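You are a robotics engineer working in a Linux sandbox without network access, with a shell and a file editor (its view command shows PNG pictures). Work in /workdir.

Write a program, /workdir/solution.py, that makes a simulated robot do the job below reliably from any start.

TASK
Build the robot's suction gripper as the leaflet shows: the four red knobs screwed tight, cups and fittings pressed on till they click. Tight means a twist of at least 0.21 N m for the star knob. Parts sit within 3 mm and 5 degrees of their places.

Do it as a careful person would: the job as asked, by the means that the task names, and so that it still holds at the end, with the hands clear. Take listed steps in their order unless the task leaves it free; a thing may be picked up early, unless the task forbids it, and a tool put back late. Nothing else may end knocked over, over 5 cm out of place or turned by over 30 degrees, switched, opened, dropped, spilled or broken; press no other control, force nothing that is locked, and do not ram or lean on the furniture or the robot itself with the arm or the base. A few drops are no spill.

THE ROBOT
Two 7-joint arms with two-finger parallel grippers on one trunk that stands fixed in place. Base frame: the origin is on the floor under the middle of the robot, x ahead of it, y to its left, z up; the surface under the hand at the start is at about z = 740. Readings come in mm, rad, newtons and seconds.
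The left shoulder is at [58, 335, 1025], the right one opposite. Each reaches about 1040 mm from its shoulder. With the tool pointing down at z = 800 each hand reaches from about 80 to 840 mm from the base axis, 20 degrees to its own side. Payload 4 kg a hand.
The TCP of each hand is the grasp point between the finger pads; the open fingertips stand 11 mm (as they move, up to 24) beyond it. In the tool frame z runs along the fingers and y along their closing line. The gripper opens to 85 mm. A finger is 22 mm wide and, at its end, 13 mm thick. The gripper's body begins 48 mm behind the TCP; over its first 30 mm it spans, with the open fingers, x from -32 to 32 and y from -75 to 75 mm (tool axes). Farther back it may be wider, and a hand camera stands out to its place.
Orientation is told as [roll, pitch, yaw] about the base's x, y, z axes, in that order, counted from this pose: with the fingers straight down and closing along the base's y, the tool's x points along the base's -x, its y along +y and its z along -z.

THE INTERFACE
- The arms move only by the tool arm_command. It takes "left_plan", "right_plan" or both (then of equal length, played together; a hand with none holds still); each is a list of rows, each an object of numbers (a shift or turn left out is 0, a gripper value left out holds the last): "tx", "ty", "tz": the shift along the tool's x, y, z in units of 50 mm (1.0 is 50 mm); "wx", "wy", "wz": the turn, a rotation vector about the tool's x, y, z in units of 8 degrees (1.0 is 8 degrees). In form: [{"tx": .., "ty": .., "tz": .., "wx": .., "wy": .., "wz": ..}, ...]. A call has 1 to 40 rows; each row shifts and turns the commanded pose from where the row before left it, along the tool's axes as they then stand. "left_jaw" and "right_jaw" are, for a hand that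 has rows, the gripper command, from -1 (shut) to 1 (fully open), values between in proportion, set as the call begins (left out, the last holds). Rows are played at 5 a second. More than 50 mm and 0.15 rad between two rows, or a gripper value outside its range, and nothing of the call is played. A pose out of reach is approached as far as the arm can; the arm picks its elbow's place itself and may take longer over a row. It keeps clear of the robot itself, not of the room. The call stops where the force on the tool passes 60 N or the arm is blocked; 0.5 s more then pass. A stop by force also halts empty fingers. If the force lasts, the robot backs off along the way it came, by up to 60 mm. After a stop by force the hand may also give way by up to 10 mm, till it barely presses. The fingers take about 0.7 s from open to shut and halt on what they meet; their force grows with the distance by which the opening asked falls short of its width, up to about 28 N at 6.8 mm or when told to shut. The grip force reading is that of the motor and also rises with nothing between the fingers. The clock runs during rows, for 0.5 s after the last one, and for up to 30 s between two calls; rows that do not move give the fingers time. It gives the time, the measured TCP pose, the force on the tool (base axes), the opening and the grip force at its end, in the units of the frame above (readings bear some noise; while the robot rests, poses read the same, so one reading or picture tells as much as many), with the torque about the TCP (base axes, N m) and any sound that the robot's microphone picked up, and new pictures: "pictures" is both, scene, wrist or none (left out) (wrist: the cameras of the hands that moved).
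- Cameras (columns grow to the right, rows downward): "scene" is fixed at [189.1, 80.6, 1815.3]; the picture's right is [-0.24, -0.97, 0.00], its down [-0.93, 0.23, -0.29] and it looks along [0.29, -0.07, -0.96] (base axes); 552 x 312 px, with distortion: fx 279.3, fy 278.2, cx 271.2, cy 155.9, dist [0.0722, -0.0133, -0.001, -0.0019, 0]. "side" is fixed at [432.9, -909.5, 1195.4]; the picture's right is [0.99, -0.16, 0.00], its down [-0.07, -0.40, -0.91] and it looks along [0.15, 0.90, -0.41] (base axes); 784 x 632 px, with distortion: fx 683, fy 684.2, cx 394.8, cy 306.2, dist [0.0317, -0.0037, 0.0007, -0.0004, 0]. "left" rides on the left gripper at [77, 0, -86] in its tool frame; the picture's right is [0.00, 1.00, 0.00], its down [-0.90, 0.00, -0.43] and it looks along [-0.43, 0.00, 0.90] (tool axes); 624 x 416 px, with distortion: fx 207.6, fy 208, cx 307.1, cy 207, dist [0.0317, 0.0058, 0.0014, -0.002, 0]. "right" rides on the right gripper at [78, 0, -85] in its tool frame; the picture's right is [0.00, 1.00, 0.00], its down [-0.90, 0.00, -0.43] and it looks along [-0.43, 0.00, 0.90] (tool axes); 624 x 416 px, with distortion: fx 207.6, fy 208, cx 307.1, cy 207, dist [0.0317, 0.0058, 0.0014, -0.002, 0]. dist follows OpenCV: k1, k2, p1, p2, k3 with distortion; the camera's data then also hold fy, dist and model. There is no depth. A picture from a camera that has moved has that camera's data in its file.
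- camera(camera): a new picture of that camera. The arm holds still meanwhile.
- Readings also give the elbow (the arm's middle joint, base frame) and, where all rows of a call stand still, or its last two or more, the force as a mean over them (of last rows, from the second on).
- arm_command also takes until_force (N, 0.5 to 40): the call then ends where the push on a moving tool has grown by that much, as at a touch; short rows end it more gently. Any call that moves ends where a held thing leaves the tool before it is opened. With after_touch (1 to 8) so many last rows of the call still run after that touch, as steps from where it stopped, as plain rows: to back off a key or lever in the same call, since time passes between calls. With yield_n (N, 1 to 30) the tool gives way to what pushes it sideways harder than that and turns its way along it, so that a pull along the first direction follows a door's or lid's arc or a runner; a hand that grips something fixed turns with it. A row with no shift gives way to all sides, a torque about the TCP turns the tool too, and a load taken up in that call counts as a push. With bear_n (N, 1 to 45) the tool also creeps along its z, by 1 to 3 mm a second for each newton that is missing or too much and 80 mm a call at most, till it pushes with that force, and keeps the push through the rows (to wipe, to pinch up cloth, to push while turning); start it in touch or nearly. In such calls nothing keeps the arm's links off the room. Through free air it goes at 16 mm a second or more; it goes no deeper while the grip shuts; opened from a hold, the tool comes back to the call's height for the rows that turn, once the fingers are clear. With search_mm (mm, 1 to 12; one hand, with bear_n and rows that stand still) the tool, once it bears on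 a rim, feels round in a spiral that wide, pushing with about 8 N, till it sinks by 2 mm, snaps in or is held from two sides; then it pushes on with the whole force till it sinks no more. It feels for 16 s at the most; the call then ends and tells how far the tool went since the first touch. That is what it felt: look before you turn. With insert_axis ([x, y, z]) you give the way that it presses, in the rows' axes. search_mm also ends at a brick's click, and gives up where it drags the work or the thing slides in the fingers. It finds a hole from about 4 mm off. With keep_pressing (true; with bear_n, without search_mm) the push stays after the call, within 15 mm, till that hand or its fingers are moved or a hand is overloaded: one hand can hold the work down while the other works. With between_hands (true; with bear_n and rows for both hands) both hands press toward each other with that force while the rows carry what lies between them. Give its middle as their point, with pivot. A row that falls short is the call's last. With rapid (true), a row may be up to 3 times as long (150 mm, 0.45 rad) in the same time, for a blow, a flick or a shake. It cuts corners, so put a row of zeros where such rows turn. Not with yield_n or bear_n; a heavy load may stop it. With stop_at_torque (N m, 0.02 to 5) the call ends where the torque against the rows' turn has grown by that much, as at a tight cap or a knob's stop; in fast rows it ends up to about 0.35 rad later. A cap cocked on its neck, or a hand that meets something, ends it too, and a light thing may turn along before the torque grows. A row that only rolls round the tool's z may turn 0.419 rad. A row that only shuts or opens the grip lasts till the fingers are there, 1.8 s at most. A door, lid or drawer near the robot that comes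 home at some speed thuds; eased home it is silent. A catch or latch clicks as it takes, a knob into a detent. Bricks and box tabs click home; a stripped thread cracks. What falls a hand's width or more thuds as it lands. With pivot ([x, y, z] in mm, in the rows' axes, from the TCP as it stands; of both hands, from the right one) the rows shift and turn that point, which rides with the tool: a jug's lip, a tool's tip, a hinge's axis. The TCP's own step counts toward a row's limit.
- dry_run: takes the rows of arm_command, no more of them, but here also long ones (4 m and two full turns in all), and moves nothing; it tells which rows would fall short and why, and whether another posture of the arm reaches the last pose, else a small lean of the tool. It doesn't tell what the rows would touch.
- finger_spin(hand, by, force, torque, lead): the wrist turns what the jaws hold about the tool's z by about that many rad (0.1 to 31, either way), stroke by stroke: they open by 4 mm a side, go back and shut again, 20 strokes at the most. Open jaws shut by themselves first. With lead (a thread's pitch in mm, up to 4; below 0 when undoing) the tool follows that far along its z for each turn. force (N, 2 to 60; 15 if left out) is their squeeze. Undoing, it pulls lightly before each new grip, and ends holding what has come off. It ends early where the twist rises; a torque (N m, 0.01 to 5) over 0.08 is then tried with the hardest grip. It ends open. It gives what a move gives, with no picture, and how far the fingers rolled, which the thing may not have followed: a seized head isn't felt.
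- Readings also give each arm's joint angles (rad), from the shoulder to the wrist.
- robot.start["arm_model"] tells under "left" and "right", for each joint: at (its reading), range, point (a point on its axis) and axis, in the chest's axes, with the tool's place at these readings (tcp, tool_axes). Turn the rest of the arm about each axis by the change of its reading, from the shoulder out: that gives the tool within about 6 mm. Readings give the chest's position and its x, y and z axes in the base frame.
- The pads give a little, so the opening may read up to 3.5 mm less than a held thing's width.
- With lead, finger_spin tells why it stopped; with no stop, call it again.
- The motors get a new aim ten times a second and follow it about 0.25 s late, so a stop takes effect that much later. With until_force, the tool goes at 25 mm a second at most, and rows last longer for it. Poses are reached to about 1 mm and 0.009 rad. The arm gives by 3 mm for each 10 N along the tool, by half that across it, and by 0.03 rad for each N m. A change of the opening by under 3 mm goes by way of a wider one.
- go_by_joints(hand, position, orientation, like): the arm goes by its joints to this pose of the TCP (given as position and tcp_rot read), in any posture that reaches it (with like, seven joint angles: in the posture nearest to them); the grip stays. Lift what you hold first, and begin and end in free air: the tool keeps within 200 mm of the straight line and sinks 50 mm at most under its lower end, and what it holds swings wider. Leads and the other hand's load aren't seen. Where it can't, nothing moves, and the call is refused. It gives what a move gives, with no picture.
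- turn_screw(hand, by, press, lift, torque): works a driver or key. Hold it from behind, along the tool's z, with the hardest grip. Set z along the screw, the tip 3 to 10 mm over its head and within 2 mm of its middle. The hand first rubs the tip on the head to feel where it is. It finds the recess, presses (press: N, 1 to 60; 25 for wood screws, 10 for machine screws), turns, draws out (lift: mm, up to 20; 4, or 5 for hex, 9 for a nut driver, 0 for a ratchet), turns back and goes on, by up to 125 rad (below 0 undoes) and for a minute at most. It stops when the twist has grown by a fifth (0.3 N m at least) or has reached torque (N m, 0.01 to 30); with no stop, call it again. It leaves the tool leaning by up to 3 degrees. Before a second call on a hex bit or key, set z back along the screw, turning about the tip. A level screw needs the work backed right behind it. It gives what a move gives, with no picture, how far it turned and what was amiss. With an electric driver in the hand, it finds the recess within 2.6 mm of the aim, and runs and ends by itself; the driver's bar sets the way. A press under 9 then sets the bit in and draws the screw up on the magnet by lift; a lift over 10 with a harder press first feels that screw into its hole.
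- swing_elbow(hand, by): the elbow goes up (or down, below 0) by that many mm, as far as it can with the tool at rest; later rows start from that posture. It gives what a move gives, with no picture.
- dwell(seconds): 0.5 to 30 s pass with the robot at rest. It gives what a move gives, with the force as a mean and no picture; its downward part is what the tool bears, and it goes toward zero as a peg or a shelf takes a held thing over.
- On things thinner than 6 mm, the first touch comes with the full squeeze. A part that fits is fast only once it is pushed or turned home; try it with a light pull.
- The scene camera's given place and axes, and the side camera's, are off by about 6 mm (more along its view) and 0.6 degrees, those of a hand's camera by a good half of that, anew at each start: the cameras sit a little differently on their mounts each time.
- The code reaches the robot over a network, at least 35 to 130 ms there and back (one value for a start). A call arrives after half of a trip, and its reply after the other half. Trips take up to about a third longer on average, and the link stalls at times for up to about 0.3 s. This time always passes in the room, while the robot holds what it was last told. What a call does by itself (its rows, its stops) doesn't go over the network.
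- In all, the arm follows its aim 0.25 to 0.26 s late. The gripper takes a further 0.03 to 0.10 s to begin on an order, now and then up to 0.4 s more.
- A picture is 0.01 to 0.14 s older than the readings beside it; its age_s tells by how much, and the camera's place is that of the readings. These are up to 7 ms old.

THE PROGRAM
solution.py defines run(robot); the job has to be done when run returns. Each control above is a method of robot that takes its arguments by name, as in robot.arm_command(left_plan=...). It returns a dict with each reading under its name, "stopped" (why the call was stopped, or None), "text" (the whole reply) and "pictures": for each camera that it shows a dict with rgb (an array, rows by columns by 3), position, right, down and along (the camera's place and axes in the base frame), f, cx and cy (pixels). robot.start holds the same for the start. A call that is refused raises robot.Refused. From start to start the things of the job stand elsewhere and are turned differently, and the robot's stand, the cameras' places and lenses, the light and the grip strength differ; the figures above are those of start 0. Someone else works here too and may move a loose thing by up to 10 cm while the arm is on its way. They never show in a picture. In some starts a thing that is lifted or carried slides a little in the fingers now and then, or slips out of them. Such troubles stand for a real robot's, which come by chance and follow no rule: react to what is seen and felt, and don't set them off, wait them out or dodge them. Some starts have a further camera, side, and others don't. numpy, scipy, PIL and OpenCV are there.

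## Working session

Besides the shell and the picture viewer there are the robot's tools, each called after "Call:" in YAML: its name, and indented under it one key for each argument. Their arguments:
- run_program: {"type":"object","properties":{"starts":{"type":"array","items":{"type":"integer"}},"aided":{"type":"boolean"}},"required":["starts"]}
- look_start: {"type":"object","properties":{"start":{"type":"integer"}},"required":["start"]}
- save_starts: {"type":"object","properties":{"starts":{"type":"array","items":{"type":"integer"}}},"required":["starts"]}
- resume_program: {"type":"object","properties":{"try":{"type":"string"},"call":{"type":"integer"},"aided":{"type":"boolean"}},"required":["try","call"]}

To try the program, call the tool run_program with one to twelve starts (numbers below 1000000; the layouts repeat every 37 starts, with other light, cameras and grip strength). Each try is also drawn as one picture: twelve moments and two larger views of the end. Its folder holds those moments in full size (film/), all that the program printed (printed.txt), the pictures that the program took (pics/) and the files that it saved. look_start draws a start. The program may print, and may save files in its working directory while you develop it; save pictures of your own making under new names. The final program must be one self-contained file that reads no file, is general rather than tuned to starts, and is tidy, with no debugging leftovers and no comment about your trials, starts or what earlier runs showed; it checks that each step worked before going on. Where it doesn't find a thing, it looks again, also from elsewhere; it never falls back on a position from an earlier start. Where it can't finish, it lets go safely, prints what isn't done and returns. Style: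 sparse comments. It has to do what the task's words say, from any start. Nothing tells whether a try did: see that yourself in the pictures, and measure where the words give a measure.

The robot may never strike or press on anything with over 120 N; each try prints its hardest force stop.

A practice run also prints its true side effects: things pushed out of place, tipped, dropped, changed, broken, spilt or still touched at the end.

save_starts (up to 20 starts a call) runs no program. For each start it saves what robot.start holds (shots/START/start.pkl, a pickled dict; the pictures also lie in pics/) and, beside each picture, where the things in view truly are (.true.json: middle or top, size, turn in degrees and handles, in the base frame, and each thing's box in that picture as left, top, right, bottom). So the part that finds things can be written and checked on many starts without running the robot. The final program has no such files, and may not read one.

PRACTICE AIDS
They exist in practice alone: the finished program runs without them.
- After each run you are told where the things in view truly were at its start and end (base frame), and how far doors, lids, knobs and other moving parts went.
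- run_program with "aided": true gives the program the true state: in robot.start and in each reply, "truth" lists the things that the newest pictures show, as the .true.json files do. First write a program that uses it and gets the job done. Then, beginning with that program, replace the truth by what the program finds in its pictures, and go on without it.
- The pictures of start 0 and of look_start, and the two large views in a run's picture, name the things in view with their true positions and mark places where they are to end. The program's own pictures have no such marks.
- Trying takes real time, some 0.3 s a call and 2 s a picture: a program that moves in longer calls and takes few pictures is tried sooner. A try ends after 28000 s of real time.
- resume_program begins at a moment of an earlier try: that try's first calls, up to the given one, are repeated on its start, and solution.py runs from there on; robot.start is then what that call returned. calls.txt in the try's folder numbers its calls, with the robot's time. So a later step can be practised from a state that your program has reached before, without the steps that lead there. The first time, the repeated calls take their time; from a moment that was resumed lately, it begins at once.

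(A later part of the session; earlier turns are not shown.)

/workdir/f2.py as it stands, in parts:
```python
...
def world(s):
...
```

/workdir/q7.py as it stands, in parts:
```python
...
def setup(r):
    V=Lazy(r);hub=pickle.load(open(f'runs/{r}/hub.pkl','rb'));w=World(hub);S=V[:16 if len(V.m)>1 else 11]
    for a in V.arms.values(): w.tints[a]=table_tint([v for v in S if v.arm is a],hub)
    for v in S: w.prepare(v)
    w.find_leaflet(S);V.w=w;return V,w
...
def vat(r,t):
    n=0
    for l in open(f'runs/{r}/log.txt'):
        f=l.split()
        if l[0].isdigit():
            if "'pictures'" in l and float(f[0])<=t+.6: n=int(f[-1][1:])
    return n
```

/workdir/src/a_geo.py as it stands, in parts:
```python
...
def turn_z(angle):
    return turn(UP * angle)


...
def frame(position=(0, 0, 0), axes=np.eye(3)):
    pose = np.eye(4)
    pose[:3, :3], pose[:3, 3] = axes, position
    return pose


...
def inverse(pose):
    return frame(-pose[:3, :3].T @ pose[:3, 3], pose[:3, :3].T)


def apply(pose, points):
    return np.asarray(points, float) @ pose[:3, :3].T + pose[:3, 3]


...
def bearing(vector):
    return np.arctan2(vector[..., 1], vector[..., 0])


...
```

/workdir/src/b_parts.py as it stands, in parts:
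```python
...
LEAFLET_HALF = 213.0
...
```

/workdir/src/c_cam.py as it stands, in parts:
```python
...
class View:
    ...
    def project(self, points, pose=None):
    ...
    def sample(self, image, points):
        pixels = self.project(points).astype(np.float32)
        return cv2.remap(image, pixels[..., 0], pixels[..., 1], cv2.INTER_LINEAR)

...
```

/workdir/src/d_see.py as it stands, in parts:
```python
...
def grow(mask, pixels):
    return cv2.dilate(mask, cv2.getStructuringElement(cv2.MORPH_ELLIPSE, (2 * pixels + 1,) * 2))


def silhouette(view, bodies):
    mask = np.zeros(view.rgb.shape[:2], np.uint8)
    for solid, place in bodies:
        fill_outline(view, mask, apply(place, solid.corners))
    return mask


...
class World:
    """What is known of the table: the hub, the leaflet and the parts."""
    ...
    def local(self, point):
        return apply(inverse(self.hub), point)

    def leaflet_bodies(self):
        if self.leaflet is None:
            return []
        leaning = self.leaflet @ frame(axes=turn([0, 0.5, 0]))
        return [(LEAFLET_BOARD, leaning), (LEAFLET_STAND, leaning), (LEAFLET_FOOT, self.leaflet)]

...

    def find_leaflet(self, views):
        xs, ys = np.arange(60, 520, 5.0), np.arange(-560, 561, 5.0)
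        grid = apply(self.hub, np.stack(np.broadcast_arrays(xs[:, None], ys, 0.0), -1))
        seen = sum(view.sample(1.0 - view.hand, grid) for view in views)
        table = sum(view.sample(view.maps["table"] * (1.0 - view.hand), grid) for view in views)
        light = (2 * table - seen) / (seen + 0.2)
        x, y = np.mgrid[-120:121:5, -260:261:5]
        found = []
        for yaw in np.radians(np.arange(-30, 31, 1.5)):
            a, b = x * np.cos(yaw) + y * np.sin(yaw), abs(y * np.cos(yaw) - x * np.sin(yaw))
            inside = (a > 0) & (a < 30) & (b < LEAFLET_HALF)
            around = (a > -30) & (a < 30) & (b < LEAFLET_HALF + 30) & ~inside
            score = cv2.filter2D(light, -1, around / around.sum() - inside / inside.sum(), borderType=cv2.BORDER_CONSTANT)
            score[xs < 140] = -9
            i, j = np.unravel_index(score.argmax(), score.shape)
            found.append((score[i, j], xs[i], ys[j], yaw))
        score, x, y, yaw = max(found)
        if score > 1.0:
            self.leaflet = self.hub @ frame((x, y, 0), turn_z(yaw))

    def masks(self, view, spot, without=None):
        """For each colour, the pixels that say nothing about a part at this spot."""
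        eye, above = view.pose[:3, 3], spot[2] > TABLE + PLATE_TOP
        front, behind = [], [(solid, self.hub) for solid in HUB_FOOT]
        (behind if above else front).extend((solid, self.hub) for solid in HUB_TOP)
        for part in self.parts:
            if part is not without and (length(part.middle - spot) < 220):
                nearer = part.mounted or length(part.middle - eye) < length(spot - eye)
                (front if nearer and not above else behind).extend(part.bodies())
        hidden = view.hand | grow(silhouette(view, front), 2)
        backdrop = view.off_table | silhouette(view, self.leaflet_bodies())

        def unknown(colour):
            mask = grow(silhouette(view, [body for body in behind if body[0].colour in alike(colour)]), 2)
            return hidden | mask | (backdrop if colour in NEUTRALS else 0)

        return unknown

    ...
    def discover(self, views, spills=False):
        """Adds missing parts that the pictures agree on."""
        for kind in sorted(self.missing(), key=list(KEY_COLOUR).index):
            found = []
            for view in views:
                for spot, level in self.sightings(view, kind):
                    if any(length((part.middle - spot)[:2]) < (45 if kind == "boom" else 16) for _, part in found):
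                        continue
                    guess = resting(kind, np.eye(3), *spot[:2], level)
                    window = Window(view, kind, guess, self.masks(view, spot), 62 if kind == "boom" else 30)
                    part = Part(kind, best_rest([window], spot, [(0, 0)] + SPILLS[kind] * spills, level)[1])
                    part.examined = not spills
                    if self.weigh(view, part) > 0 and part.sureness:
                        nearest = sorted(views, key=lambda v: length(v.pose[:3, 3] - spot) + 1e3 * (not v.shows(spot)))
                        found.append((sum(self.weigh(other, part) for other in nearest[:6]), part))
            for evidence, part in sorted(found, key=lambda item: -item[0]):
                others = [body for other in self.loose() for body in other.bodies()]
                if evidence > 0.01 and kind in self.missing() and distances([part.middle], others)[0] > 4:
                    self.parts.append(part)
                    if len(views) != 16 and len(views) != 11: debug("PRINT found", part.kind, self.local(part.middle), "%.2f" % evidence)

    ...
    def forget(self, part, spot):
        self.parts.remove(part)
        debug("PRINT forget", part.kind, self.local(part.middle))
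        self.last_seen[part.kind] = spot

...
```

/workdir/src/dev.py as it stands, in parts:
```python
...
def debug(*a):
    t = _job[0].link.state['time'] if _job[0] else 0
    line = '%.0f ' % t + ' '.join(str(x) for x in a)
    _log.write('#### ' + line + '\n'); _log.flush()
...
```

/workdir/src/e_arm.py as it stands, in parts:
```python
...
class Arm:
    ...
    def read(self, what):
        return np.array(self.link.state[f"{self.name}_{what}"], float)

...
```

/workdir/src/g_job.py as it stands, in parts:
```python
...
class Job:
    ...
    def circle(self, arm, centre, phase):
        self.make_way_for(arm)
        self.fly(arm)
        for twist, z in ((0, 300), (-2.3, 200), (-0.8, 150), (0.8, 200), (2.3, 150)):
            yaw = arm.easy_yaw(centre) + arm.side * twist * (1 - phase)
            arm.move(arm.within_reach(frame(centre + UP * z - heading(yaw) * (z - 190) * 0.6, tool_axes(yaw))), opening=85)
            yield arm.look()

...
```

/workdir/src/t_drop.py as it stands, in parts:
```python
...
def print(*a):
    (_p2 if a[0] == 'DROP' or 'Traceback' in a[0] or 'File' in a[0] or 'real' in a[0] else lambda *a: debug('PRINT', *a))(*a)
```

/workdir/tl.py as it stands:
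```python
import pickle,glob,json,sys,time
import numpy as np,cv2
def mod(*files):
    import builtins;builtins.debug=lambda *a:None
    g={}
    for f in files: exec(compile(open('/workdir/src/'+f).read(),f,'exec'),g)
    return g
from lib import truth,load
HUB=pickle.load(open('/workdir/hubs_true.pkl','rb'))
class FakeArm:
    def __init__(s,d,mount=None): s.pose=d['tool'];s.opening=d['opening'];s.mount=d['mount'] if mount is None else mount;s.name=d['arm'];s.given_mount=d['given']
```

```bash
cd /workdir; cat > dl.py <<'E'
import sys,re
for r in sys.argv[1:]:
    print('==',r);out=[];last=None;n=0
    for l in open(f'runs/{r}/log.txt'):
        if not l.startswith('####') or 'PRINT' not in l: continue
        f=l.split(None,2);t=f[1];m=re.sub(r'\s+',' ',f[2].replace('PRINT ','').strip());m=re.sub(r'(\d)\.\d*(?=[ \]])',r'\1',m) if not m.startswith('rescue') else re.sub(r'\[ ?(-?\d+)\.\d* (-?\d+)\.\d* (-?\d+)\.\d* ?\] \[.* (-?[\d.]+) ?\]',r'[\1 \2 \3] \4',m)
        m=m.replace('the ','').replace('[ ','[').replace(' ]',']').replace('found','+').replace('forget','-').replace('rescue','R').replace(' 0','',0)
        if m.startswith(('+','-')): m=re.sub(r'\].*',']',m)
        out.append(f'{t}:{m}' if m.startswith(('DROP','truth')) else m)
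        if m.startswith('DROP') or m.startswith('real'):
            s='; '.join(out);ok=' ok ' in m and int(m.split()[-1])<150
            print('  *',(s[:0]+' '.join(x for x in out if 'truth' in x or 'DROP' in x)) if ok else s[:430]+(' ... '+out[-1] if len(s)>430 else ''));out=[]
E
python dl.py 022_start74 022_start77 022_start79 022_start80
```

```text
== 022_start74
  * there is no place to set knob down; there is no place to set knob down.; there is no place to set knob down.; - knob [110 20 10]; + knob [112 20 10]; - silencer [-59 -454 19]; + silencer [312 14 8]; - silencer [312 14 8]; 405:truth silencer [-385 -112 -685] 91; + silencer [397 -50 19]; - silencer [397 -50 19]; + silencer [526 -467 8]; - silencer [526 -467 8]; + silencer [375 -260 8]; - silencer [376 -251 8]; + silencer [421 -1 ... 704:DROP silencer FAILED 324
  * - boom [-111 351 9]; + boom [437 -311 55]; 1046:truth boom [-47 14 75] 0; R boom [397 -280 70] 0.1; - silencer [456 -254 8]; - boom [397 -280 70]; boom is not as it was; + boom [465 -340 16]; + silencer [389 -145 19]; - silencer [389 -145 19]; + silencer [403 -55 8]; R boom [411 -300 73] -0.27; - boom [411 -300 73]; boom is not as it was; + boom [374 19 11]; R silencer [377 -50 3] 0.25; silencer cannot be got at; R silencer [3 ... 1239:DROP boom FAILED 506
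  * - cup [-18 -165 15]; 1409:DROP cup FAILED 146
  * - sensor [-70 -268 23]; + sensor [-13 -128 9]; 1591:truth sensor [-15 -99 10] 93; arm was stopped on its way; ^^^^^^^^^^^^^^^^^^^^^^^^^^^^^^^; real 3099 sim 1709 cpu 486
== 022_start77
  * 372:truth knob [253 -29 10] 0 402:DROP knob ok 46
  * - silencer [109 -220 19]; + silencer [179 81 8]; 439:truth silencer [176 83 9] 91; R silencer [175 82 12] 0.32; - silencer [239 0 19]; + silencer [311 73 8]; R silencer [298 52 19] -1.; - silencer [298 52 19]; silencer is not as it was; + silencer [372 134 19]; - silencer [372 134 19]; + silencer [223 468 19]; - silencer [223 468 19]; + silencer [245 611 8]; - silencer [245 611 8]; + silencer [-52 484 8]; - silencer [-52 484 8 ... 722:DROP silencer ok 301
  * - ejector [-44 -207 20]; 925:DROP ejector FAILED 179
  * - filter [91 -346 20]; + ejector [344 -205 30]; + filter [-16 -60 73]; - ejector [332 -194 30]; 979:truth filter [-18 -59 74] 90; + ejector [345 -190 16]; - ejector [345 -190 16]; + ejector [354 -203 30]; - ejector [352 -203 30]; + ejector [348 -171 16]; - ejector [348 -171 16]; R filter [-17 -59 73] 0.; 1426:DROP filter FAILED 468
  * - cup [150 -65 15]; + cup [-171 23 15]; 1640:truth cup [-170 23 15] 61; + ejector [362 -218 30]; ^^^^^^^^^^^^^^^^^^^^^^^^^^^^^^^; real 2774 sim 1704 cpu 433
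== 022_start79
  * 187:truth boom [-177 -69 11] 90 291:DROP boom ok 126
  * - filter [-38 -348 21]; - silencer [-162 -83 19]; + filter [-16 3 73]; - filter [-15 7 73]; 578:truth filter [-14 8 74] 90; 783:DROP filter FAILED 467
  * - knob [-145 44 10]; + filter [-20 5 73]; - filter [-14 0 73]; 1068:truth knob [-335 320 -726] 90; + silencer [-60 -80 8]; - silencer [-60 -80 8]; 1322:DROP knob FAILED 501
  * - cup [122 8 15]; + silencer [326 397 19]; + filter [-15 8 73]; - silencer [326 397 19]; - filter [-16 6 73]; 1548:truth cup [-567 579 -723] 79; + filter [209 423 21]; + silencer [-57 94 8]; - silencer [-57 94 8]; ^^^^^^^^^^^^^^^^^^^^^^^^^^^^^^^; real 3275 sim 1704 cpu 695
== 022_start80
  * + cup [-44 -86 15]; boom was not gripped; - boom [-109 280 9]; + boom [-63 227 9]; - ejector [210 -142 20]; + ejector [18 -78 76]; 417:truth ejector [17 -78 77] 169; R ejector [19 -76 77] -0.97; ejector is not as it was; R ejector [20 -79 77] -0.97; - ejector [161 -199 30]; + ejector [151 -187 20]; R ejector [160 -199 30] 0.; R ejector [165 -201 30] 0.; R ejector [165 -199 30] 0.; R ejector [165 -200 30] 0.; R ejector [165 -19 ... 670:DROP ejector FAILED 273
  * - knob [-128 -35 10]; + knob [-96 -146 10]; 712:truth knob [-96 -146 10] 180; R knob [-96 -146 10] -1.; knob cannot be got at; R knob [-96 -146 10] -1.; knob cannot be got at; R knob [-96 -146 10] -1.; knob cannot be got at; R knob [-96 -146 10] -1.; knob cannot be got at; R knob [-96 -146 10] -1.; knob cannot be got at; R knob [-96 -146 10] -1.; knob cannot be got at; R knob [-96 -146 10] -1.; knob cannot be got at; R knob [- ... 735:DROP knob FAILED 44
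  * - boom [-109 -450 9]; 935:DROP boom FAILED 147
  * - filter [174 -10 21]; + filter [155 105 13]; 1108:truth filter [157 105 14] 90; R filter [157 104 13] 0.; R filter [205 102 13] 0.; ^^^^^^^^^^^^^^^^^^^^^^^^^^^^^^^; real 2523 sim 1701 cpu 312
```

```bash
cd /workdir; cat > q17.py <<'E'
# q17.py run,time[,x,y,z] : overlay of leaflet model, and marker
from q7 import *
S={};ims=[]
for a in sys.argv[1:]:
    f=a.split(',');r=f[0];i=vat(r,float(f[1]))
    if r not in S: S[r]=setup(r)
    V,w=S[r];v=V[i];im=v.rgb[:,:,::-1].copy()
    m=silhouette(v,w.leaflet_bodies());im[grow(m,1)>m]=(0,255,0);m=v.off_table;im[grow(m,1)>m]=(0,255,255)
    if len(f)>2: cv2.circle(im,tuple(int(c) for c in v.project(apply(w.hub,list(map(float,f[2:]))))),14,(0,0,255),2)
    ims.append(cv2.resize(im,None,fx=2/3,fy=2/3,interpolation=cv2.INTER_AREA))
while len(ims)%3: ims.append(ims[0]*0)
cv2.imwrite('v/a.png',np.vstack([np.hstack(ims[k:k+3]) for k in range(0,len(ims),3)]))
E
grep -h 'PRINT found' runs/022_start74/log.txt runs/022_start77/log.txt runs/022_start79/log.txt | cut -c6- | sed 's/PRINT found//; s/  */ /g' | awk 'NR<=60' | tr '\n' ';' | cut -c1-2400
```

```text
155 knob [112.67 20.32 10. ] 0.52;385 silencer [312.92 14.07 8.73] 0.08;414 silencer [397.26 -50.37 19. ] 0.11;431 silencer [ 526.13 -467.93 8.73] 0.05;459 silencer [ 375.25 -260.78 8.73] 0.08;480 silencer [ 421.72 -184.11 19. ] 0.10;525 silencer [177.37 203.27 19. ] 0.04;552 silencer [ 68.51 129.28 8.73] 0.21;576 silencer [378.94 -46.22 8.73] 0.09;618 silencer [ 416.87 -126.62 19. ] 0.15;656 silencer [ 416.56 -210.35 8.73] 0.29;685 silencer [ 479.28 -243.91 8.73] 0.21;1004 boom [ 437.09 -311.38 55. ] 0.02;1070 boom [ 465.38 -340.25 16.11] 0.06;1070 silencer [ 389.97 -145.93 19. ] 0.16;1118 silencer [403.37 -55.64 8.73] 0.24;1199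 boom [374.51 19.16 11. ] 0.08;1436 sensor [ -13.34 -128.4 9.99] 0.27;360 knob [254.15 -29.47 10. ] 0.30;425 silencer [179.26 81.46 8.73] 0.22;484 silencer [311.55 73.21 8.73] 0.28;523 silencer [372.99 134.77 19. ] 0.27;544 silencer [223.1 468.22 19. ] 0.03;560 silencer [245.7 611.56 8.73] 0.02;586 silencer [-52. 484.31 8.73] 0.03;621 silencer [ 307.1 -223.57 19. ] 0.03;645 silencer [ 339.66 -119.86 19. ] 0.09;667 silencer [380.36 -18.25 8.73] 0.43;701 silencer [238.03 -7.59 19. ] 0.22;965 ejector [ 344.62 -205.81 30. ] 0.03;965 filter [-16.98 -60.3 73.83] 0.06;989 ejector [ 345.59 -190.94 16.93] 0.26;1020 ejector [ 354.07 -203. 30. ] 0.17;1035 ejector [ 348.32 -171.27 16.93] 0.12;1462 cup [-171.8 23.82 15.2 ] 0.59;1690 ejector [ 362.43 -218.89 30. ] 0.12;136 cup [ 78.44 -78.9 15. ] 0.02;172 boom [-165.37 -68.25 11. ] 0.13;337 filter [-16.51 3.32 73.83] 0.02;842 filter [-20.88 5.42 73.83] 0.04;1080 silencer [-60.2 -80.39 8.73] 0.02;1380 silencer [326.77 397.25 19. ] 0.05;1389 filter [-15.88 8.14 73.83] 0.06;1562 filter [209.15 423.35 21. ] 0.02;1562 silencer [-57.29 94.17 8.73] 0.03;
```

```bash
cd /workdir; python q17.py 022_start74,385,312,14,9 022_start74,431,526,-467,9 022_start74,656,416,-210,9 022_start77,484,311,73,9 022_start77,586,-52,484,9 022_start77,989,345,-190,17 022_start79,337,-16,3,74 022_start79,1389,-16,8,74 022_start74,1004,-47,14,75
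```

```text
(no output)
```

View /workdir/v/a.png

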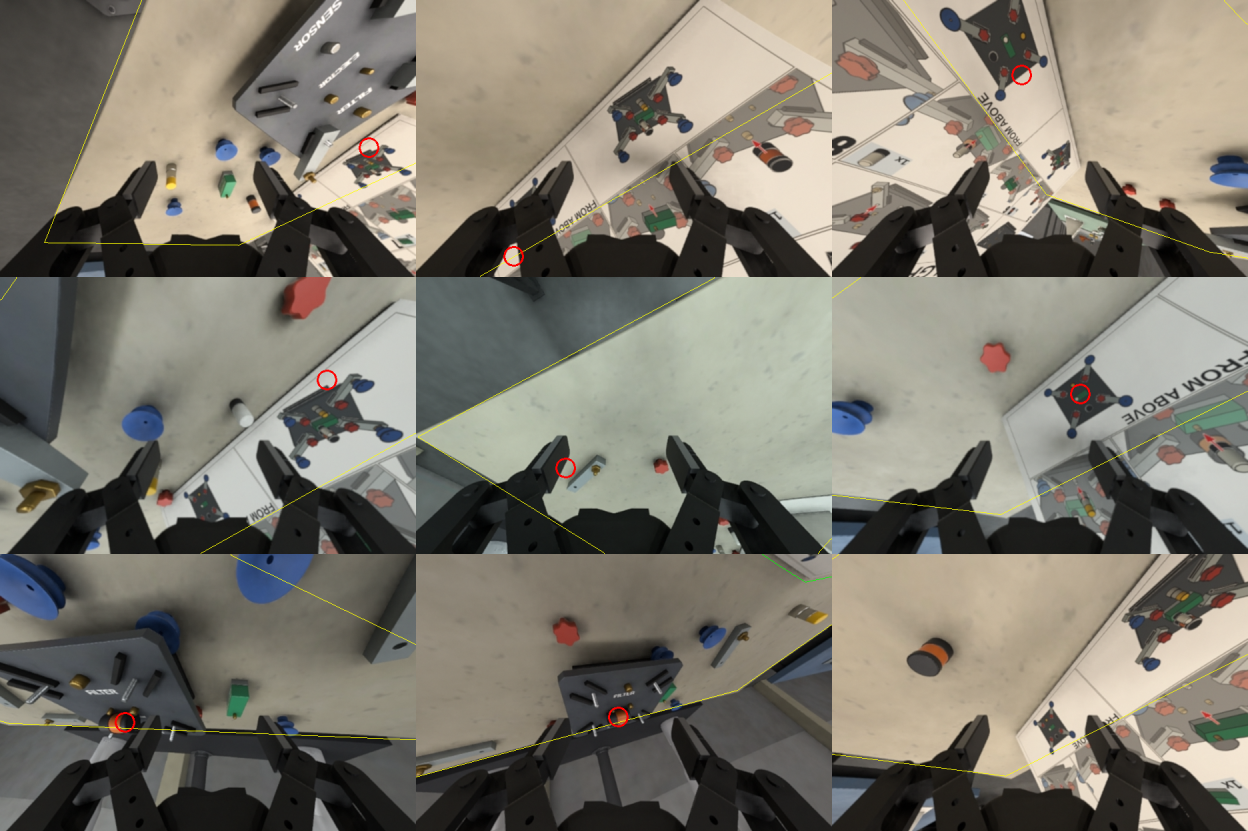

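```bash
cd /workdir; cat > q18.py <<'E'
from q7 import *
import f2
L=[f2.world(s)[0] for s in range(37)] if 0 else []
out=[]
for r in sys.argv[1:]:
    V,w=setup(r);S=V[:16 if len(V.m)>1 else 11]
    xs,ys=np.arange(100,400,2.0),np.arange(-450,451,2.0)
    grid=apply(w.hub,np.stack(np.broadcast_arrays(xs[:,None],ys,0.0),-1));A=0;N=0;E=0
    for v in S:
        g=v.sample(np.log(v.rgb.mean(2).astype(np.float32)+8),grid);m=cv2.erode(v.sample(1.0-v.hand,grid),np.ones((5,5)))>.99
        e=np.abs(cv2.Sobel(cv2.blur(g,(7,1)),-1,0,1))/4
        A=A+g*m;E=E+np.minimum(e,.15)*m;N=N+m
    print(r,None if w.leaflet is None else (w.local(w.leaflet[:3,3]),np.degrees(bearing(inverse(w.hub)[:3,:3]@w.leaflet[:3,0])).round(1)))
    out.append(np.hstack([np.exp(A/(N+1e-3)),E/(N+.3)*1700])[::-1,::-1].clip(0,255))
cv2.imwrite('v/a.png',np.vstack(out))
E
python q18.py 022_start74 022_start77 022_start79 021_start64 021_start38 021_start70; python - <<'E'
from tl import *
import f2
G=mod('a_geo.py');o=[]
for s in range(37):
    w,_=f2.world(s);T=G['inverse'](w.hub)@w.leaflet;o.append((round(T[0,3]),round(T[1,3]),round(np.degrees(np.arctan2(T[1,0],T[0,0])))))
print(o)
E
```

```text
022_start74 None
022_start77 None
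022_start79 (array([ 230., -120.,    0.]), np.float64(-9.0))
021_start64 (array([ 305., -125.,    0.]), np.float64(9.0))
021_start38 (array([280.,  85.,   0.]), np.float64(-4.5))
021_start70 (array([260.,  70.,   0.]), np.float64(4.5))
[(253, 0, 0), (324, 0, 0), (230, 0, 0), (250, -65, -6), (285, -105, 4), (282, 0, 0), (255, 0, 0), (215, -70, 2), (225, -80, 3), (305, 20, -12), (265, 0, 0), (230, 0, 0), (320, 95, -15), (270, -15, -3), (242, 0, 0), (300, -25, -16), (265, -20, -7), (280, -150, 7), (339, 0, 0), (261, 0, 0), (305, 75, -12), (235, 10, -4), (305, -115, 0), (280, 65, -6), (270, -110, -6), (280, 90, 6), (235, 30, 9), (300, -145, 10), (254, 0, 0), (230, 0, 0), (258, 0, 0), (265, 5, 7), (190, 10, -3), (265, 70, 3), (210, -50, -2), (200, 105, -4), (245, 0, 0)][ WARN:0@39.418] global loadsave.cpp:1063 imwrite_ Unsupported depth image for selected encoder is fallbacked to CV_8U.
```

View /workdir/v/a.png

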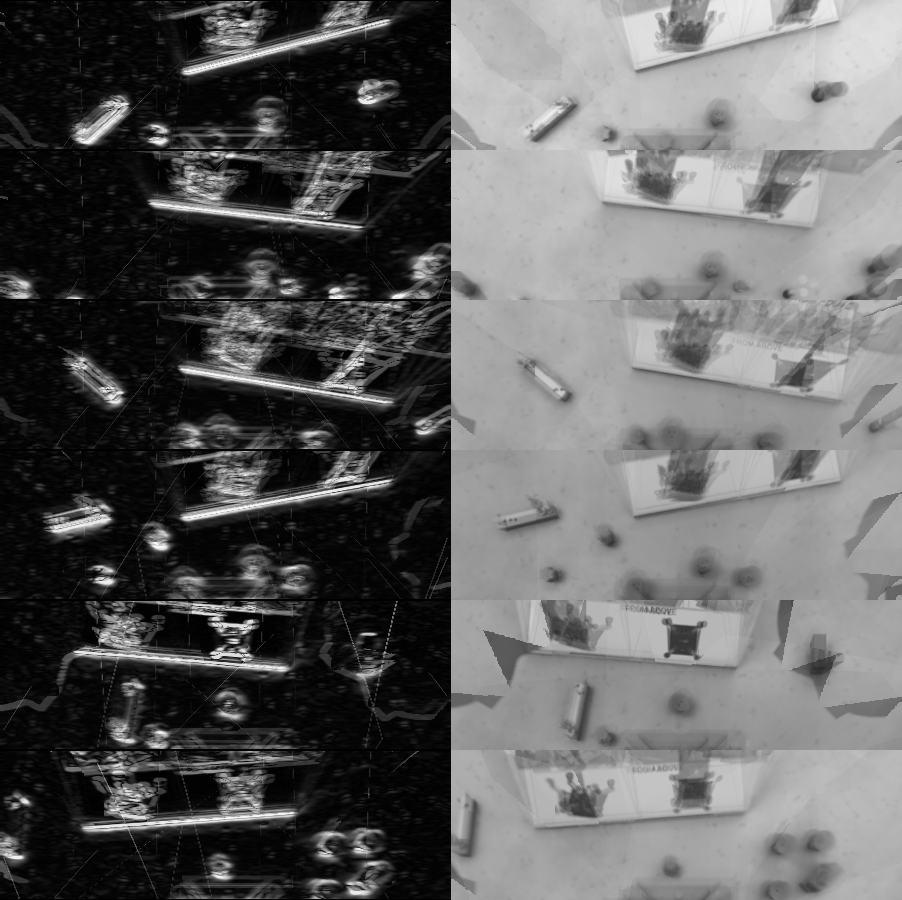

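```bash
cd /workdir; cp src/d_see.py d_old.py; python - <<'E'
import re
s=open('src/d_see.py').read()
a=s.index('    def find_leaflet');b=s.index('    def masks')
s=s[:a]+'''    def find_leaflet(self, views):
        """Finds the leaflet by its foot: a long straight edge on the table that all the views agree on."""
        xs, ys = np.arange(100, 460, 2.0), np.arange(-560, 561, 2.0)
        grid = apply(self.hub, np.stack(np.broadcast_arrays(xs[:, None], ys, 0.0), -1))
        edges = seen = 0.0
        for view in views:
            clear = cv2.erode(view.sample(1.0 - view.hand, grid), np.ones((5, 5))) > 0.99
            light = cv2.blur(view.sample(np.log(view.rgb.mean(2) + 8), grid), (7, 1))
            edges, seen = edges + np.minimum(abs(cv2.Sobel(light, -1, 0, 1)), 0.5) * clear, seen + clear
        edges = np.minimum(cv2.blur(edges / (seen + 0.3), (1, 3)), 0.25)
        x, y = np.mgrid[-130:131:2, -260:261:2]
        found = []
        for yaw in np.radians(np.arange(-25, 25.1, 0.75)):
            a, b = x * np.cos(yaw) + y * np.sin(yaw), abs(y * np.cos(yaw) - x * np.sin(yaw))
            line = (abs(a) < 4) & (b < LEAFLET_HALF + 30)
            weights = line * np.sign(LEAFLET_HALF - b) - 0.2 * ((abs(a + 22) < 10) & (b < LEAFLET_HALF))
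            score = cv2.filter2D(edges, -1, weights / line.sum(), borderType=cv2.BORDER_CONSTANT)
            score[xs < 140] = -9
            i, j = np.unravel_index(score.argmax(), score.shape)
            found.append((score[i, j], xs[i], ys[j], yaw))
        score, x, y, yaw = max(found)
        debug("leaflet", score)
        self.leaflet = self.hub @ frame((x, y, 0), turn_z(yaw))

'''+s[b:]
open('src/d_see.py','w').write(s)
E
cat > q19.py <<'E'
from q7 import *
import types
src=open('d_old.py').read();a=src.index('    def find_leaflet');b=src.index('    def masks')
G=World.forget.__globals__;sc=[0];G['debug']=lambda *a:sc.__setitem__(0,a[1]);exec('class Old:\n'+src[a:b],G)
for r in sys.argv[1:]:
    r=r.split('/')[-1]
    try: V,w=setup(r)
    except Exception as e: continue
    new=w.leaflet;w.leaflet=None;G['Old'].find_leaflet(w,V[:16 if len(V.m)>1 else 11])
    print(r[4:],'%.2f'%sc[0],w.local(new[:3,3])[:2],'old' if w.leaflet is None else (apply(inverse(new),w.leaflet[:3,3])[:2],round(float(np.degrees(bearing(new[:3,:3].T@w.leaflet[:3,0]))),1)),end='; ',flush=True)
E
timeout 550 python q19.py runs/019* runs/020* runs/021* runs/022*
```

```text
start11 0.19 [304. -98.] old; start17 0.18 [ 278. -136.] (array([  5.2, -14.8]), 1.7); start2 0.19 [288. -18.] (array([12.1,  2.4]), 0.3); start22 0.19 [296. -98.] (array([4., 3.]), -0.5); start33 0.19 [252.  72.] (array([ 7.8, -2.6]), 0.3); start35 0.18 [202. 102.] (array([ 3.5, -6.8]), -0.5); start16 0.18 [270. -26.] (array([4.9, 1.5]), -1.2); start21 0.19 [240.  14.] (array([4.9, 1.4]), 0.3); start22 0.19 [296. -96.] (array([4., 1.]), -0.5); start29 0.18 [296.  60.] (array([ 4.5, -4.5]), 0.2); start35 0.19 [202. 102.] (array([7.8, 3.6]), -0.5); start4 0.19 [ 276. -100.] (array([ 4. , -0.3]), 1.0); start38 0.19 [276.  92.]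 (array([ 4.6, -6.6]), 0.3); start44 0.19 [200. -68.] (array([ 5., -2.]), -0.5); start49 0.19 [302. 106.] (array([ 4.4, -5.1]), -0.5); start58 0.19 [240.  14.] (array([4.9, 1.4]), 0.3); start62 0.19 [282.  86.] old; start64 0.19 [ 296. -122.] (array([ 8.4, -4.4]), -0.5); start70 0.19 [252.  72.] (array([ 7.8, -2.6]), 0.2); start72 0.19 [202. 100.] (array([7.6, 5.5]), -0.5); start74 0.19 [ 302. -124.] old; start77 0.19 [264. -62.] old; start79 0.19 [ 224. -118.] (array([ 6.2, -1. ]), 0.3); start80 0.18 [288.  54.] (array([6.9, 1.4]), 0.2); start83 0.19 [294.  10.] (array([5.9, 1.1]), 0.3); start87 0.19 [274. -22.] old; start92 0.18 [232.   8.] old; start94 0.19 [302.  62.] old; 
```

```bash
cd /workdir; ls; wc -l src/*.py; cat mk.sh; cat src/a_geo.py src/b_parts.py
```

```text
__pycache__
base.py
c1.py
c2.py
c3.py
cal0.pkl
cal0.py
d_old.py
dl.py
e1.py
e2.py
e3.py
e4.py
ed.py
f1.py
f2.py
f3.py
g1.py
g2.py
g3.py
h1.py
hubs.pkl
hubs_true.pkl
lay.py
lg.sh
lib.py
m1.py
m2.py
m3.py
mk.sh
mont.py
o1.txt
o2.txt
p1.py
pics
q1.py
q10.py
q11.py
q12.py
q13.py
q14.py
q15.py
q16.py
q17.py
q18.py
q19.py
q2.py
q3.py
q4.py
q5.py
q6.py
q7.py
q8.py
q9.py
runs
s1.py
s2.py
seg.sh
shots
solution.py
src
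st.sh
start0
sv.py
tl.py
v
   84 src/a_geo.py
  167 src/b_parts.py
  159 src/c_cam.py
  392 src/d_see.py
   68 src/dev.py
  158 src/e_arm.py
  333 src/f_plan.py
  491 src/g_job.py
   55 src/t_drop.py
    5 src/t_stop.py
   28 src/t_survey.py
 1940 total
cd /workdir/src; cat a_geo.py b_parts.py c_cam.py d_see.py e_arm.py f_plan.py g_job.py dev.py "$@" > ../solution.py; python -m pyflakes ../solution.py 2>/dev/null; python -m py_compile ../solution.py
"""Builds the suction gripper: booms, knobs, cups, filter, ejector, silencer, sensor."""
import itertools
from collections import namedtuple

import cv2
import numpy as np
from scipy.ndimage import map_coordinates
from scipy.optimize import least_squares, minimize
from scipy.spatial.transform import Rotation

TABLE = 740.0
UP = np.array([0.0, 0.0, 1.0])
TOOL_DOWN = np.diag([-1.0, 1.0, -1.0])


class Trouble(Exception):
    """A step did not work."""


# ---------------------------------------------------------------- geometry

def turn(vector):
    return Rotation.from_rotvec(vector).as_matrix()


def turn_z(angle):
    return turn(UP * angle)


def turn_vector(matrix):
    return Rotation.from_matrix(matrix).as_rotvec()


def frame(position=(0, 0, 0), axes=np.eye(3)):
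    pose = np.eye(4)
    pose[:3, :3], pose[:3, 3] = axes, position
    return pose


def shifted(pose, shift):
    return frame(pose[:3, 3] + shift, pose[:3, :3])


def at_height(pose, z):
    return frame((*pose[:2, 3], z), pose[:3, :3])


def inverse(pose):
    return frame(-pose[:3, :3].T @ pose[:3, 3], pose[:3, :3].T)


def apply(pose, points):
    return np.asarray(points, float) @ pose[:3, :3].T + pose[:3, 3]


def heading(angle):
    return np.array([np.cos(angle), np.sin(angle), 0.0])


def bearing(vector):
    return np.arctan2(vector[..., 1], vector[..., 0])


def wrap(angle):
    return (angle + np.pi) % (2 * np.pi) - np.pi


def length(vector):
    return np.linalg.norm(vector, axis=-1)


def tool_axes(yaw, lean=(0, 0, 0)):
    return turn(lean) @ turn_z(yaw) @ TOOL_DOWN


def yaw_of(axes):
    return np.arctan2(-axes[..., 1, 0] - axes[..., 0, 1], axes[..., 1, 1] - axes[..., 0, 0])


def yaw_and_lean(axes):
    lean = np.cross(-UP, axes[:, 2])
    return yaw_of(axes), lean * np.arccos(np.clip(-axes[2, 2], -1, 1)) / (length(lean) + 1e-12)


# ---------------------------------------------------------------- shapes

class Solid:
    """An upright prism with rounded corners, between heights low and high of its frame."""

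    def __init__(self, colour, low, high, half_x, half_y=None, corner=0.0, x=0.0, y=0.0, yaw=0.0, taper=1.0):
        if half_y is None:
            half_y = corner = half_x
        self.colour, self.corner = colour, corner * max(taper, 1)
        self.pose = frame((x, y, (low + high) / 2), turn_z(yaw))
        self.half = np.array([half_x * max(taper, 1), half_y * max(taper, 1), (high - low) / 2])
        angles = (np.arange(20) + 0.5) * np.pi / 10 if corner else (np.arange(4) + 0.5) * np.pi / 2
        ring = np.stack([np.cos(angles), np.sin(angles), 0 * angles], 1)
        ring = ring * corner + np.sign(ring) * [half_x - corner, half_y - corner, 0]
        self.corners = apply(self.pose, np.vstack([ring - UP * self.half[2], ring * taper + UP * self.half[2]]))

    def distance(self, points, place):
        pose = place @ self.pose
        q = abs((points - pose[:3, 3]) @ pose[:3, :3]) - self.half + [self.corner, self.corner, 0]
        x, y, z = q[..., 0], q[..., 1], q[..., 2]
        flat = np.hypot(np.maximum(x, 0), np.maximum(y, 0)) + np.minimum(np.maximum(x, y), 0) - self.corner
        return np.hypot(np.maximum(flat, 0), np.maximum(z, 0)) + np.minimum(np.maximum(flat, z), 0)


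SHAPES = {
    "boom": [Solid("grey", 0, 16, 55, 11), Solid("dark", 16, 16.1, 3.5, x=-37), Solid("dark", -0.1, 0, 3.5, x=-37),
             Solid("brass", 16, 21, 7.5, x=38), Solid("brass", 21, 31, 4, x=38)],
    "knob": [Solid("red", 0, 7.5, 7.5), Solid("red", 7.5, 20, 11.5)]
            + [Solid("red", 7.5, 20, 14, 4, 4, yaw=k * np.pi / 3) for k in range(3)],
    "cup": [Solid("blue", 0, 12, 9), Solid("blue", 12, 18, 10, taper=1.7), Solid("blue", 18, 22, 17, taper=0.8),
            Solid("blue", 22, 30, 13.6, taper=1.47)],
    "filter": [Solid("glossy", 0, 14, 14), Solid("orange", 14, 35, 13), Solid("glossy", 35, 42, 13.7)],
    "ejector": [Solid("dark", 0, 10, 30, 12), Solid("green", 10, 31, 30, 12), Solid("brass", 31, 41, 3, x=18)],
    "silencer": [Solid("dark", 0, 13, 9), Solid("white", 13, 38, 8)],
    "sensor": [Solid("steel", 0, 15, 10.5), Solid("steel", 15, 32, 9), Solid("yellow", 32, 47, 9)],
}

PLATE_HALF, PLATE_UNDER, PLATE_TOP = 95.0, 48.0, 60.0
TABLE_NEAR, TABLE_FAR, TABLE_SIDE = -210.0, 540.0, 650.0
DIAGONALS = np.radians([45, -45, 135, -135])
STUD_RADIUS, STUD_TOP = 75.0, 84.0

HUB_FOOT = ([Solid("dark", 0, 6, 60, 73), Solid("orange", 6, PLATE_UNDER, 44)]
            + [Solid("dark", 6, 11, 6, x=x, y=y) for x in (-48, 48) for y in (-61, 61)])
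HUB_TOP = ([Solid("grey", PLATE_UNDER, PLATE_TOP, PLATE_HALF, PLATE_HALF, 11),
            Solid("brass", PLATE_TOP, 71, 6, x=60), Solid("steel", PLATE_TOP, 70, 4.5, x=-60),
            Solid("brass", PLATE_TOP, 69, 5, 23, 5)]
           + [Solid("dark", PLATE_TOP, 66, 20, 18, 0, *heading(a)[:2] * 84, yaw=a) for a in DIAGONALS]
           + [Solid("steel", PLATE_TOP, STUD_TOP, 3, 3, 3, *heading(a)[:2] * STUD_RADIUS) for a in DIAGONALS])
LEAFLET_HALF = 213.0
LEAFLET_BOARD = Solid("white", -6, 315, 6, LEAFLET_HALF + 12)
LEAFLET_STAND = Solid("white", 0, 240, 45, LEAFLET_HALF + 8, x=45)
LEAFLET_FOOT = Solid("white", 0, 8, 100, LEAFLET_HALF + 8, x=98)

COUNTS = {"boom": 4, "knob": 4, "cup": 4, "filter": 1, "ejector": 1, "silencer": 1, "sensor": 1}
ROUND, OBLONG = ("cup", "filter", "silencer", "sensor"), ("boom", "ejector")
KEY_COLOUR = {"knob": "red", "cup": "blue", "ejector": "green", "boom": "pale", "filter": "orange",
              "sensor": "yellow", "silencer": "white"}

# The ways a part can lie when it is not upright, as turns about its x and y in degrees.
SPILLS = {
    "boom": [(90, 0), (-90, 0), (180, -9), (0, 90), (0, -90)],
    "knob": [(180, 0), (90, 0), (50, 0)],
    "cup": [(180, 0), (60, 0), (90, 0)],
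    "filter": [(90, 0), (180, 0)],
    "ejector": [(90, 0), (-90, 0), (0, 90), (0, -90), (180, -12)],
    "silencer": [(91.5, 0), (180, 0)],
    "sensor": [(92.5, 0), (180, 0)],
}


def skin(kind):
    """Points along the edges of a part."""
    points = []
    for solid in SHAPES[kind] if kind != "knob" else [SHAPES[kind][0], Solid("red", 7.5, 20, 14)]:
        for ring in np.split(solid.corners, 2):
            for a, b in zip(ring, np.roll(ring, 1, 0)):
                points += list(np.linspace(a, b, int(length(b - a) / 6) + 1, endpoint=False))
    return np.array(points)


SKINS = {kind: skin(kind) for kind in SHAPES}
MIDDLES = {kind: UP * SKINS[kind][:, 2].max() * (0.3 if kind == "boom" else 0.5) for kind in SHAPES}


def resting(kind, axes, x, y, level=TABLE):
    """The pose of a part with these axes whose middle is over (x, y) and which lies at this level."""
    middle = axes @ MIDDLES[kind]
    return frame((x - middle[0], y - middle[1], level - (SKINS[kind] @ axes[2]).min()), axes)


class Part:
    def __init__(self, kind, pose, sureness=0.0):
        self.kind, self.pose, self.sureness = kind, pose, sureness
        self.mounted, self.examined, self.failures = False, True, 0

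    @property
    def middle(self):
        return apply(self.pose, MIDDLES[self.kind])

    @property
    def level(self):
        return TABLE + PLATE_TOP * (self.middle[2] > TABLE + PLATE_TOP)

    @property
    def upright(self):
        return self.pose[2, 2] > 0.97

    def bodies(self):
        return [(solid, self.pose) for solid in SHAPES[self.kind]]


def fingertip(opening):
    """How far the fingertips stand beyond the TCP."""
    return np.sqrt(57.5 ** 2 - (opening / 2 - 5.7) ** 2) - 33.1


def hand_pieces(opening):
    """One half of the hand as groups of balls (x, y, z, radius) in the tool's frame."""
    tip, y = fingertip(opening), opening / 2
    pad = [(x, y + d, tip - s, 0) for x in (-11, 11) for d in (0, 7) for s in np.arange(0, 39, 4.0)]
    pad += [(x, y + d, tip, 0) for x in (-5.5, 0, 5.5) for d in (0, 7)]
    pad += [(0, y + 3.5, tip - s, 3.5) for s in (8, 16, 24, 32)]
    back = [(k * (7 + s / 7.5), y + 10 + s * 0.49, tip - s, 0) for k in (-1, 0, 1) for s in np.linspace(6, 45, 9)]
    back += [(k * 7, y + d, tip - 49, 6.5) for k in (-1, 1) for d in (8, 17, 26)]
    link = [(k * 14, (y + 7.5) * (1 - f) + 13.2 * f, (tip - 44.5) * (1 - f) - 77.5 * f, 6)
            for k in (-1, 1) for f in np.linspace(0, 1, 9)]
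    outer = [(k * 7, 69 - 6 * f, -41 - 47 * f, 7) for k in (-1, 1) for f in np.linspace(0, 1, 6)]
    palm = [(0, 10, -67, 19), (0, 13, -85, 29)]
    rest = [(84, 8, -99, 22), (55, 0, -115, 10), (60, 25, -152, 22)]
    rest += [(-55, y, -z, 0) for y in (0, 18) for z in (84, 103, 122)]
    rest += [(0, 0, -z, 39) for z in (112, 140, 165, 190)] + [(0, 0, -z, 48) for z in (230, 270, 310)]
    return [np.array(piece, float) for piece in (pad, back, link, outer, palm, rest)]


def hand_balls(opening):
    half = np.vstack(hand_pieces(opening))
    return np.vstack([half, half[half[:, 1] > 0] * [1, -1, 1, 1]])


def distances(points, bodies, radii=0.0, cap=20.0):
    """How far each ball is from the nearest body, up to cap."""
    points = np.asarray(points, np.float32)
    radii = np.broadcast_to(radii, len(points))
    least = np.full(len(points), cap)
    low, high = (points - (radii[:, None] + cap)).T.copy(), (points + (radii[:, None] + cap)).T.copy()
    box_low, box_high = low.min(1, initial=np.inf), high.max(1, initial=-np.inf)
    for solid, place in bodies:
        corners = apply(place, solid.corners)
        a, b = corners.min(0), corners.max(0)
        if (a < box_high).all() and (b > box_low).all():
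            near = np.flatnonzero((low[2] < b[2]) & (low[1] < b[1]) & (high[1] > a[1]) & (low[0] < b[0]) & (high[0] > a[0]))
            least[near] = np.minimum(least[near], solid.distance(points[near], place) - radii[near])
    return least


def gaps(poses, balls, bodies, cap=20.0):
    """For each pose, the least distance of the balls that ride on it from the bodies and the table."""
    poses = np.reshape(poses, (-1, 4, 4))
    points = (balls[:, :3] @ poses[:, :3, :3].transpose(0, 2, 1) + poses[:, None, :3, 3]).reshape(-1, 3)
    radii = np.tile(balls[:, 3], len(poses))
    least = np.minimum(distances(points, bodies, radii, cap), points[:, 2] - radii - TABLE)
    return least.reshape(len(poses), len(balls)).min(1)


def part_balls(kind, pose=np.eye(4)):
    return np.pad(apply(pose, SKINS[kind]), ((0, 0), (0, 1)))
```

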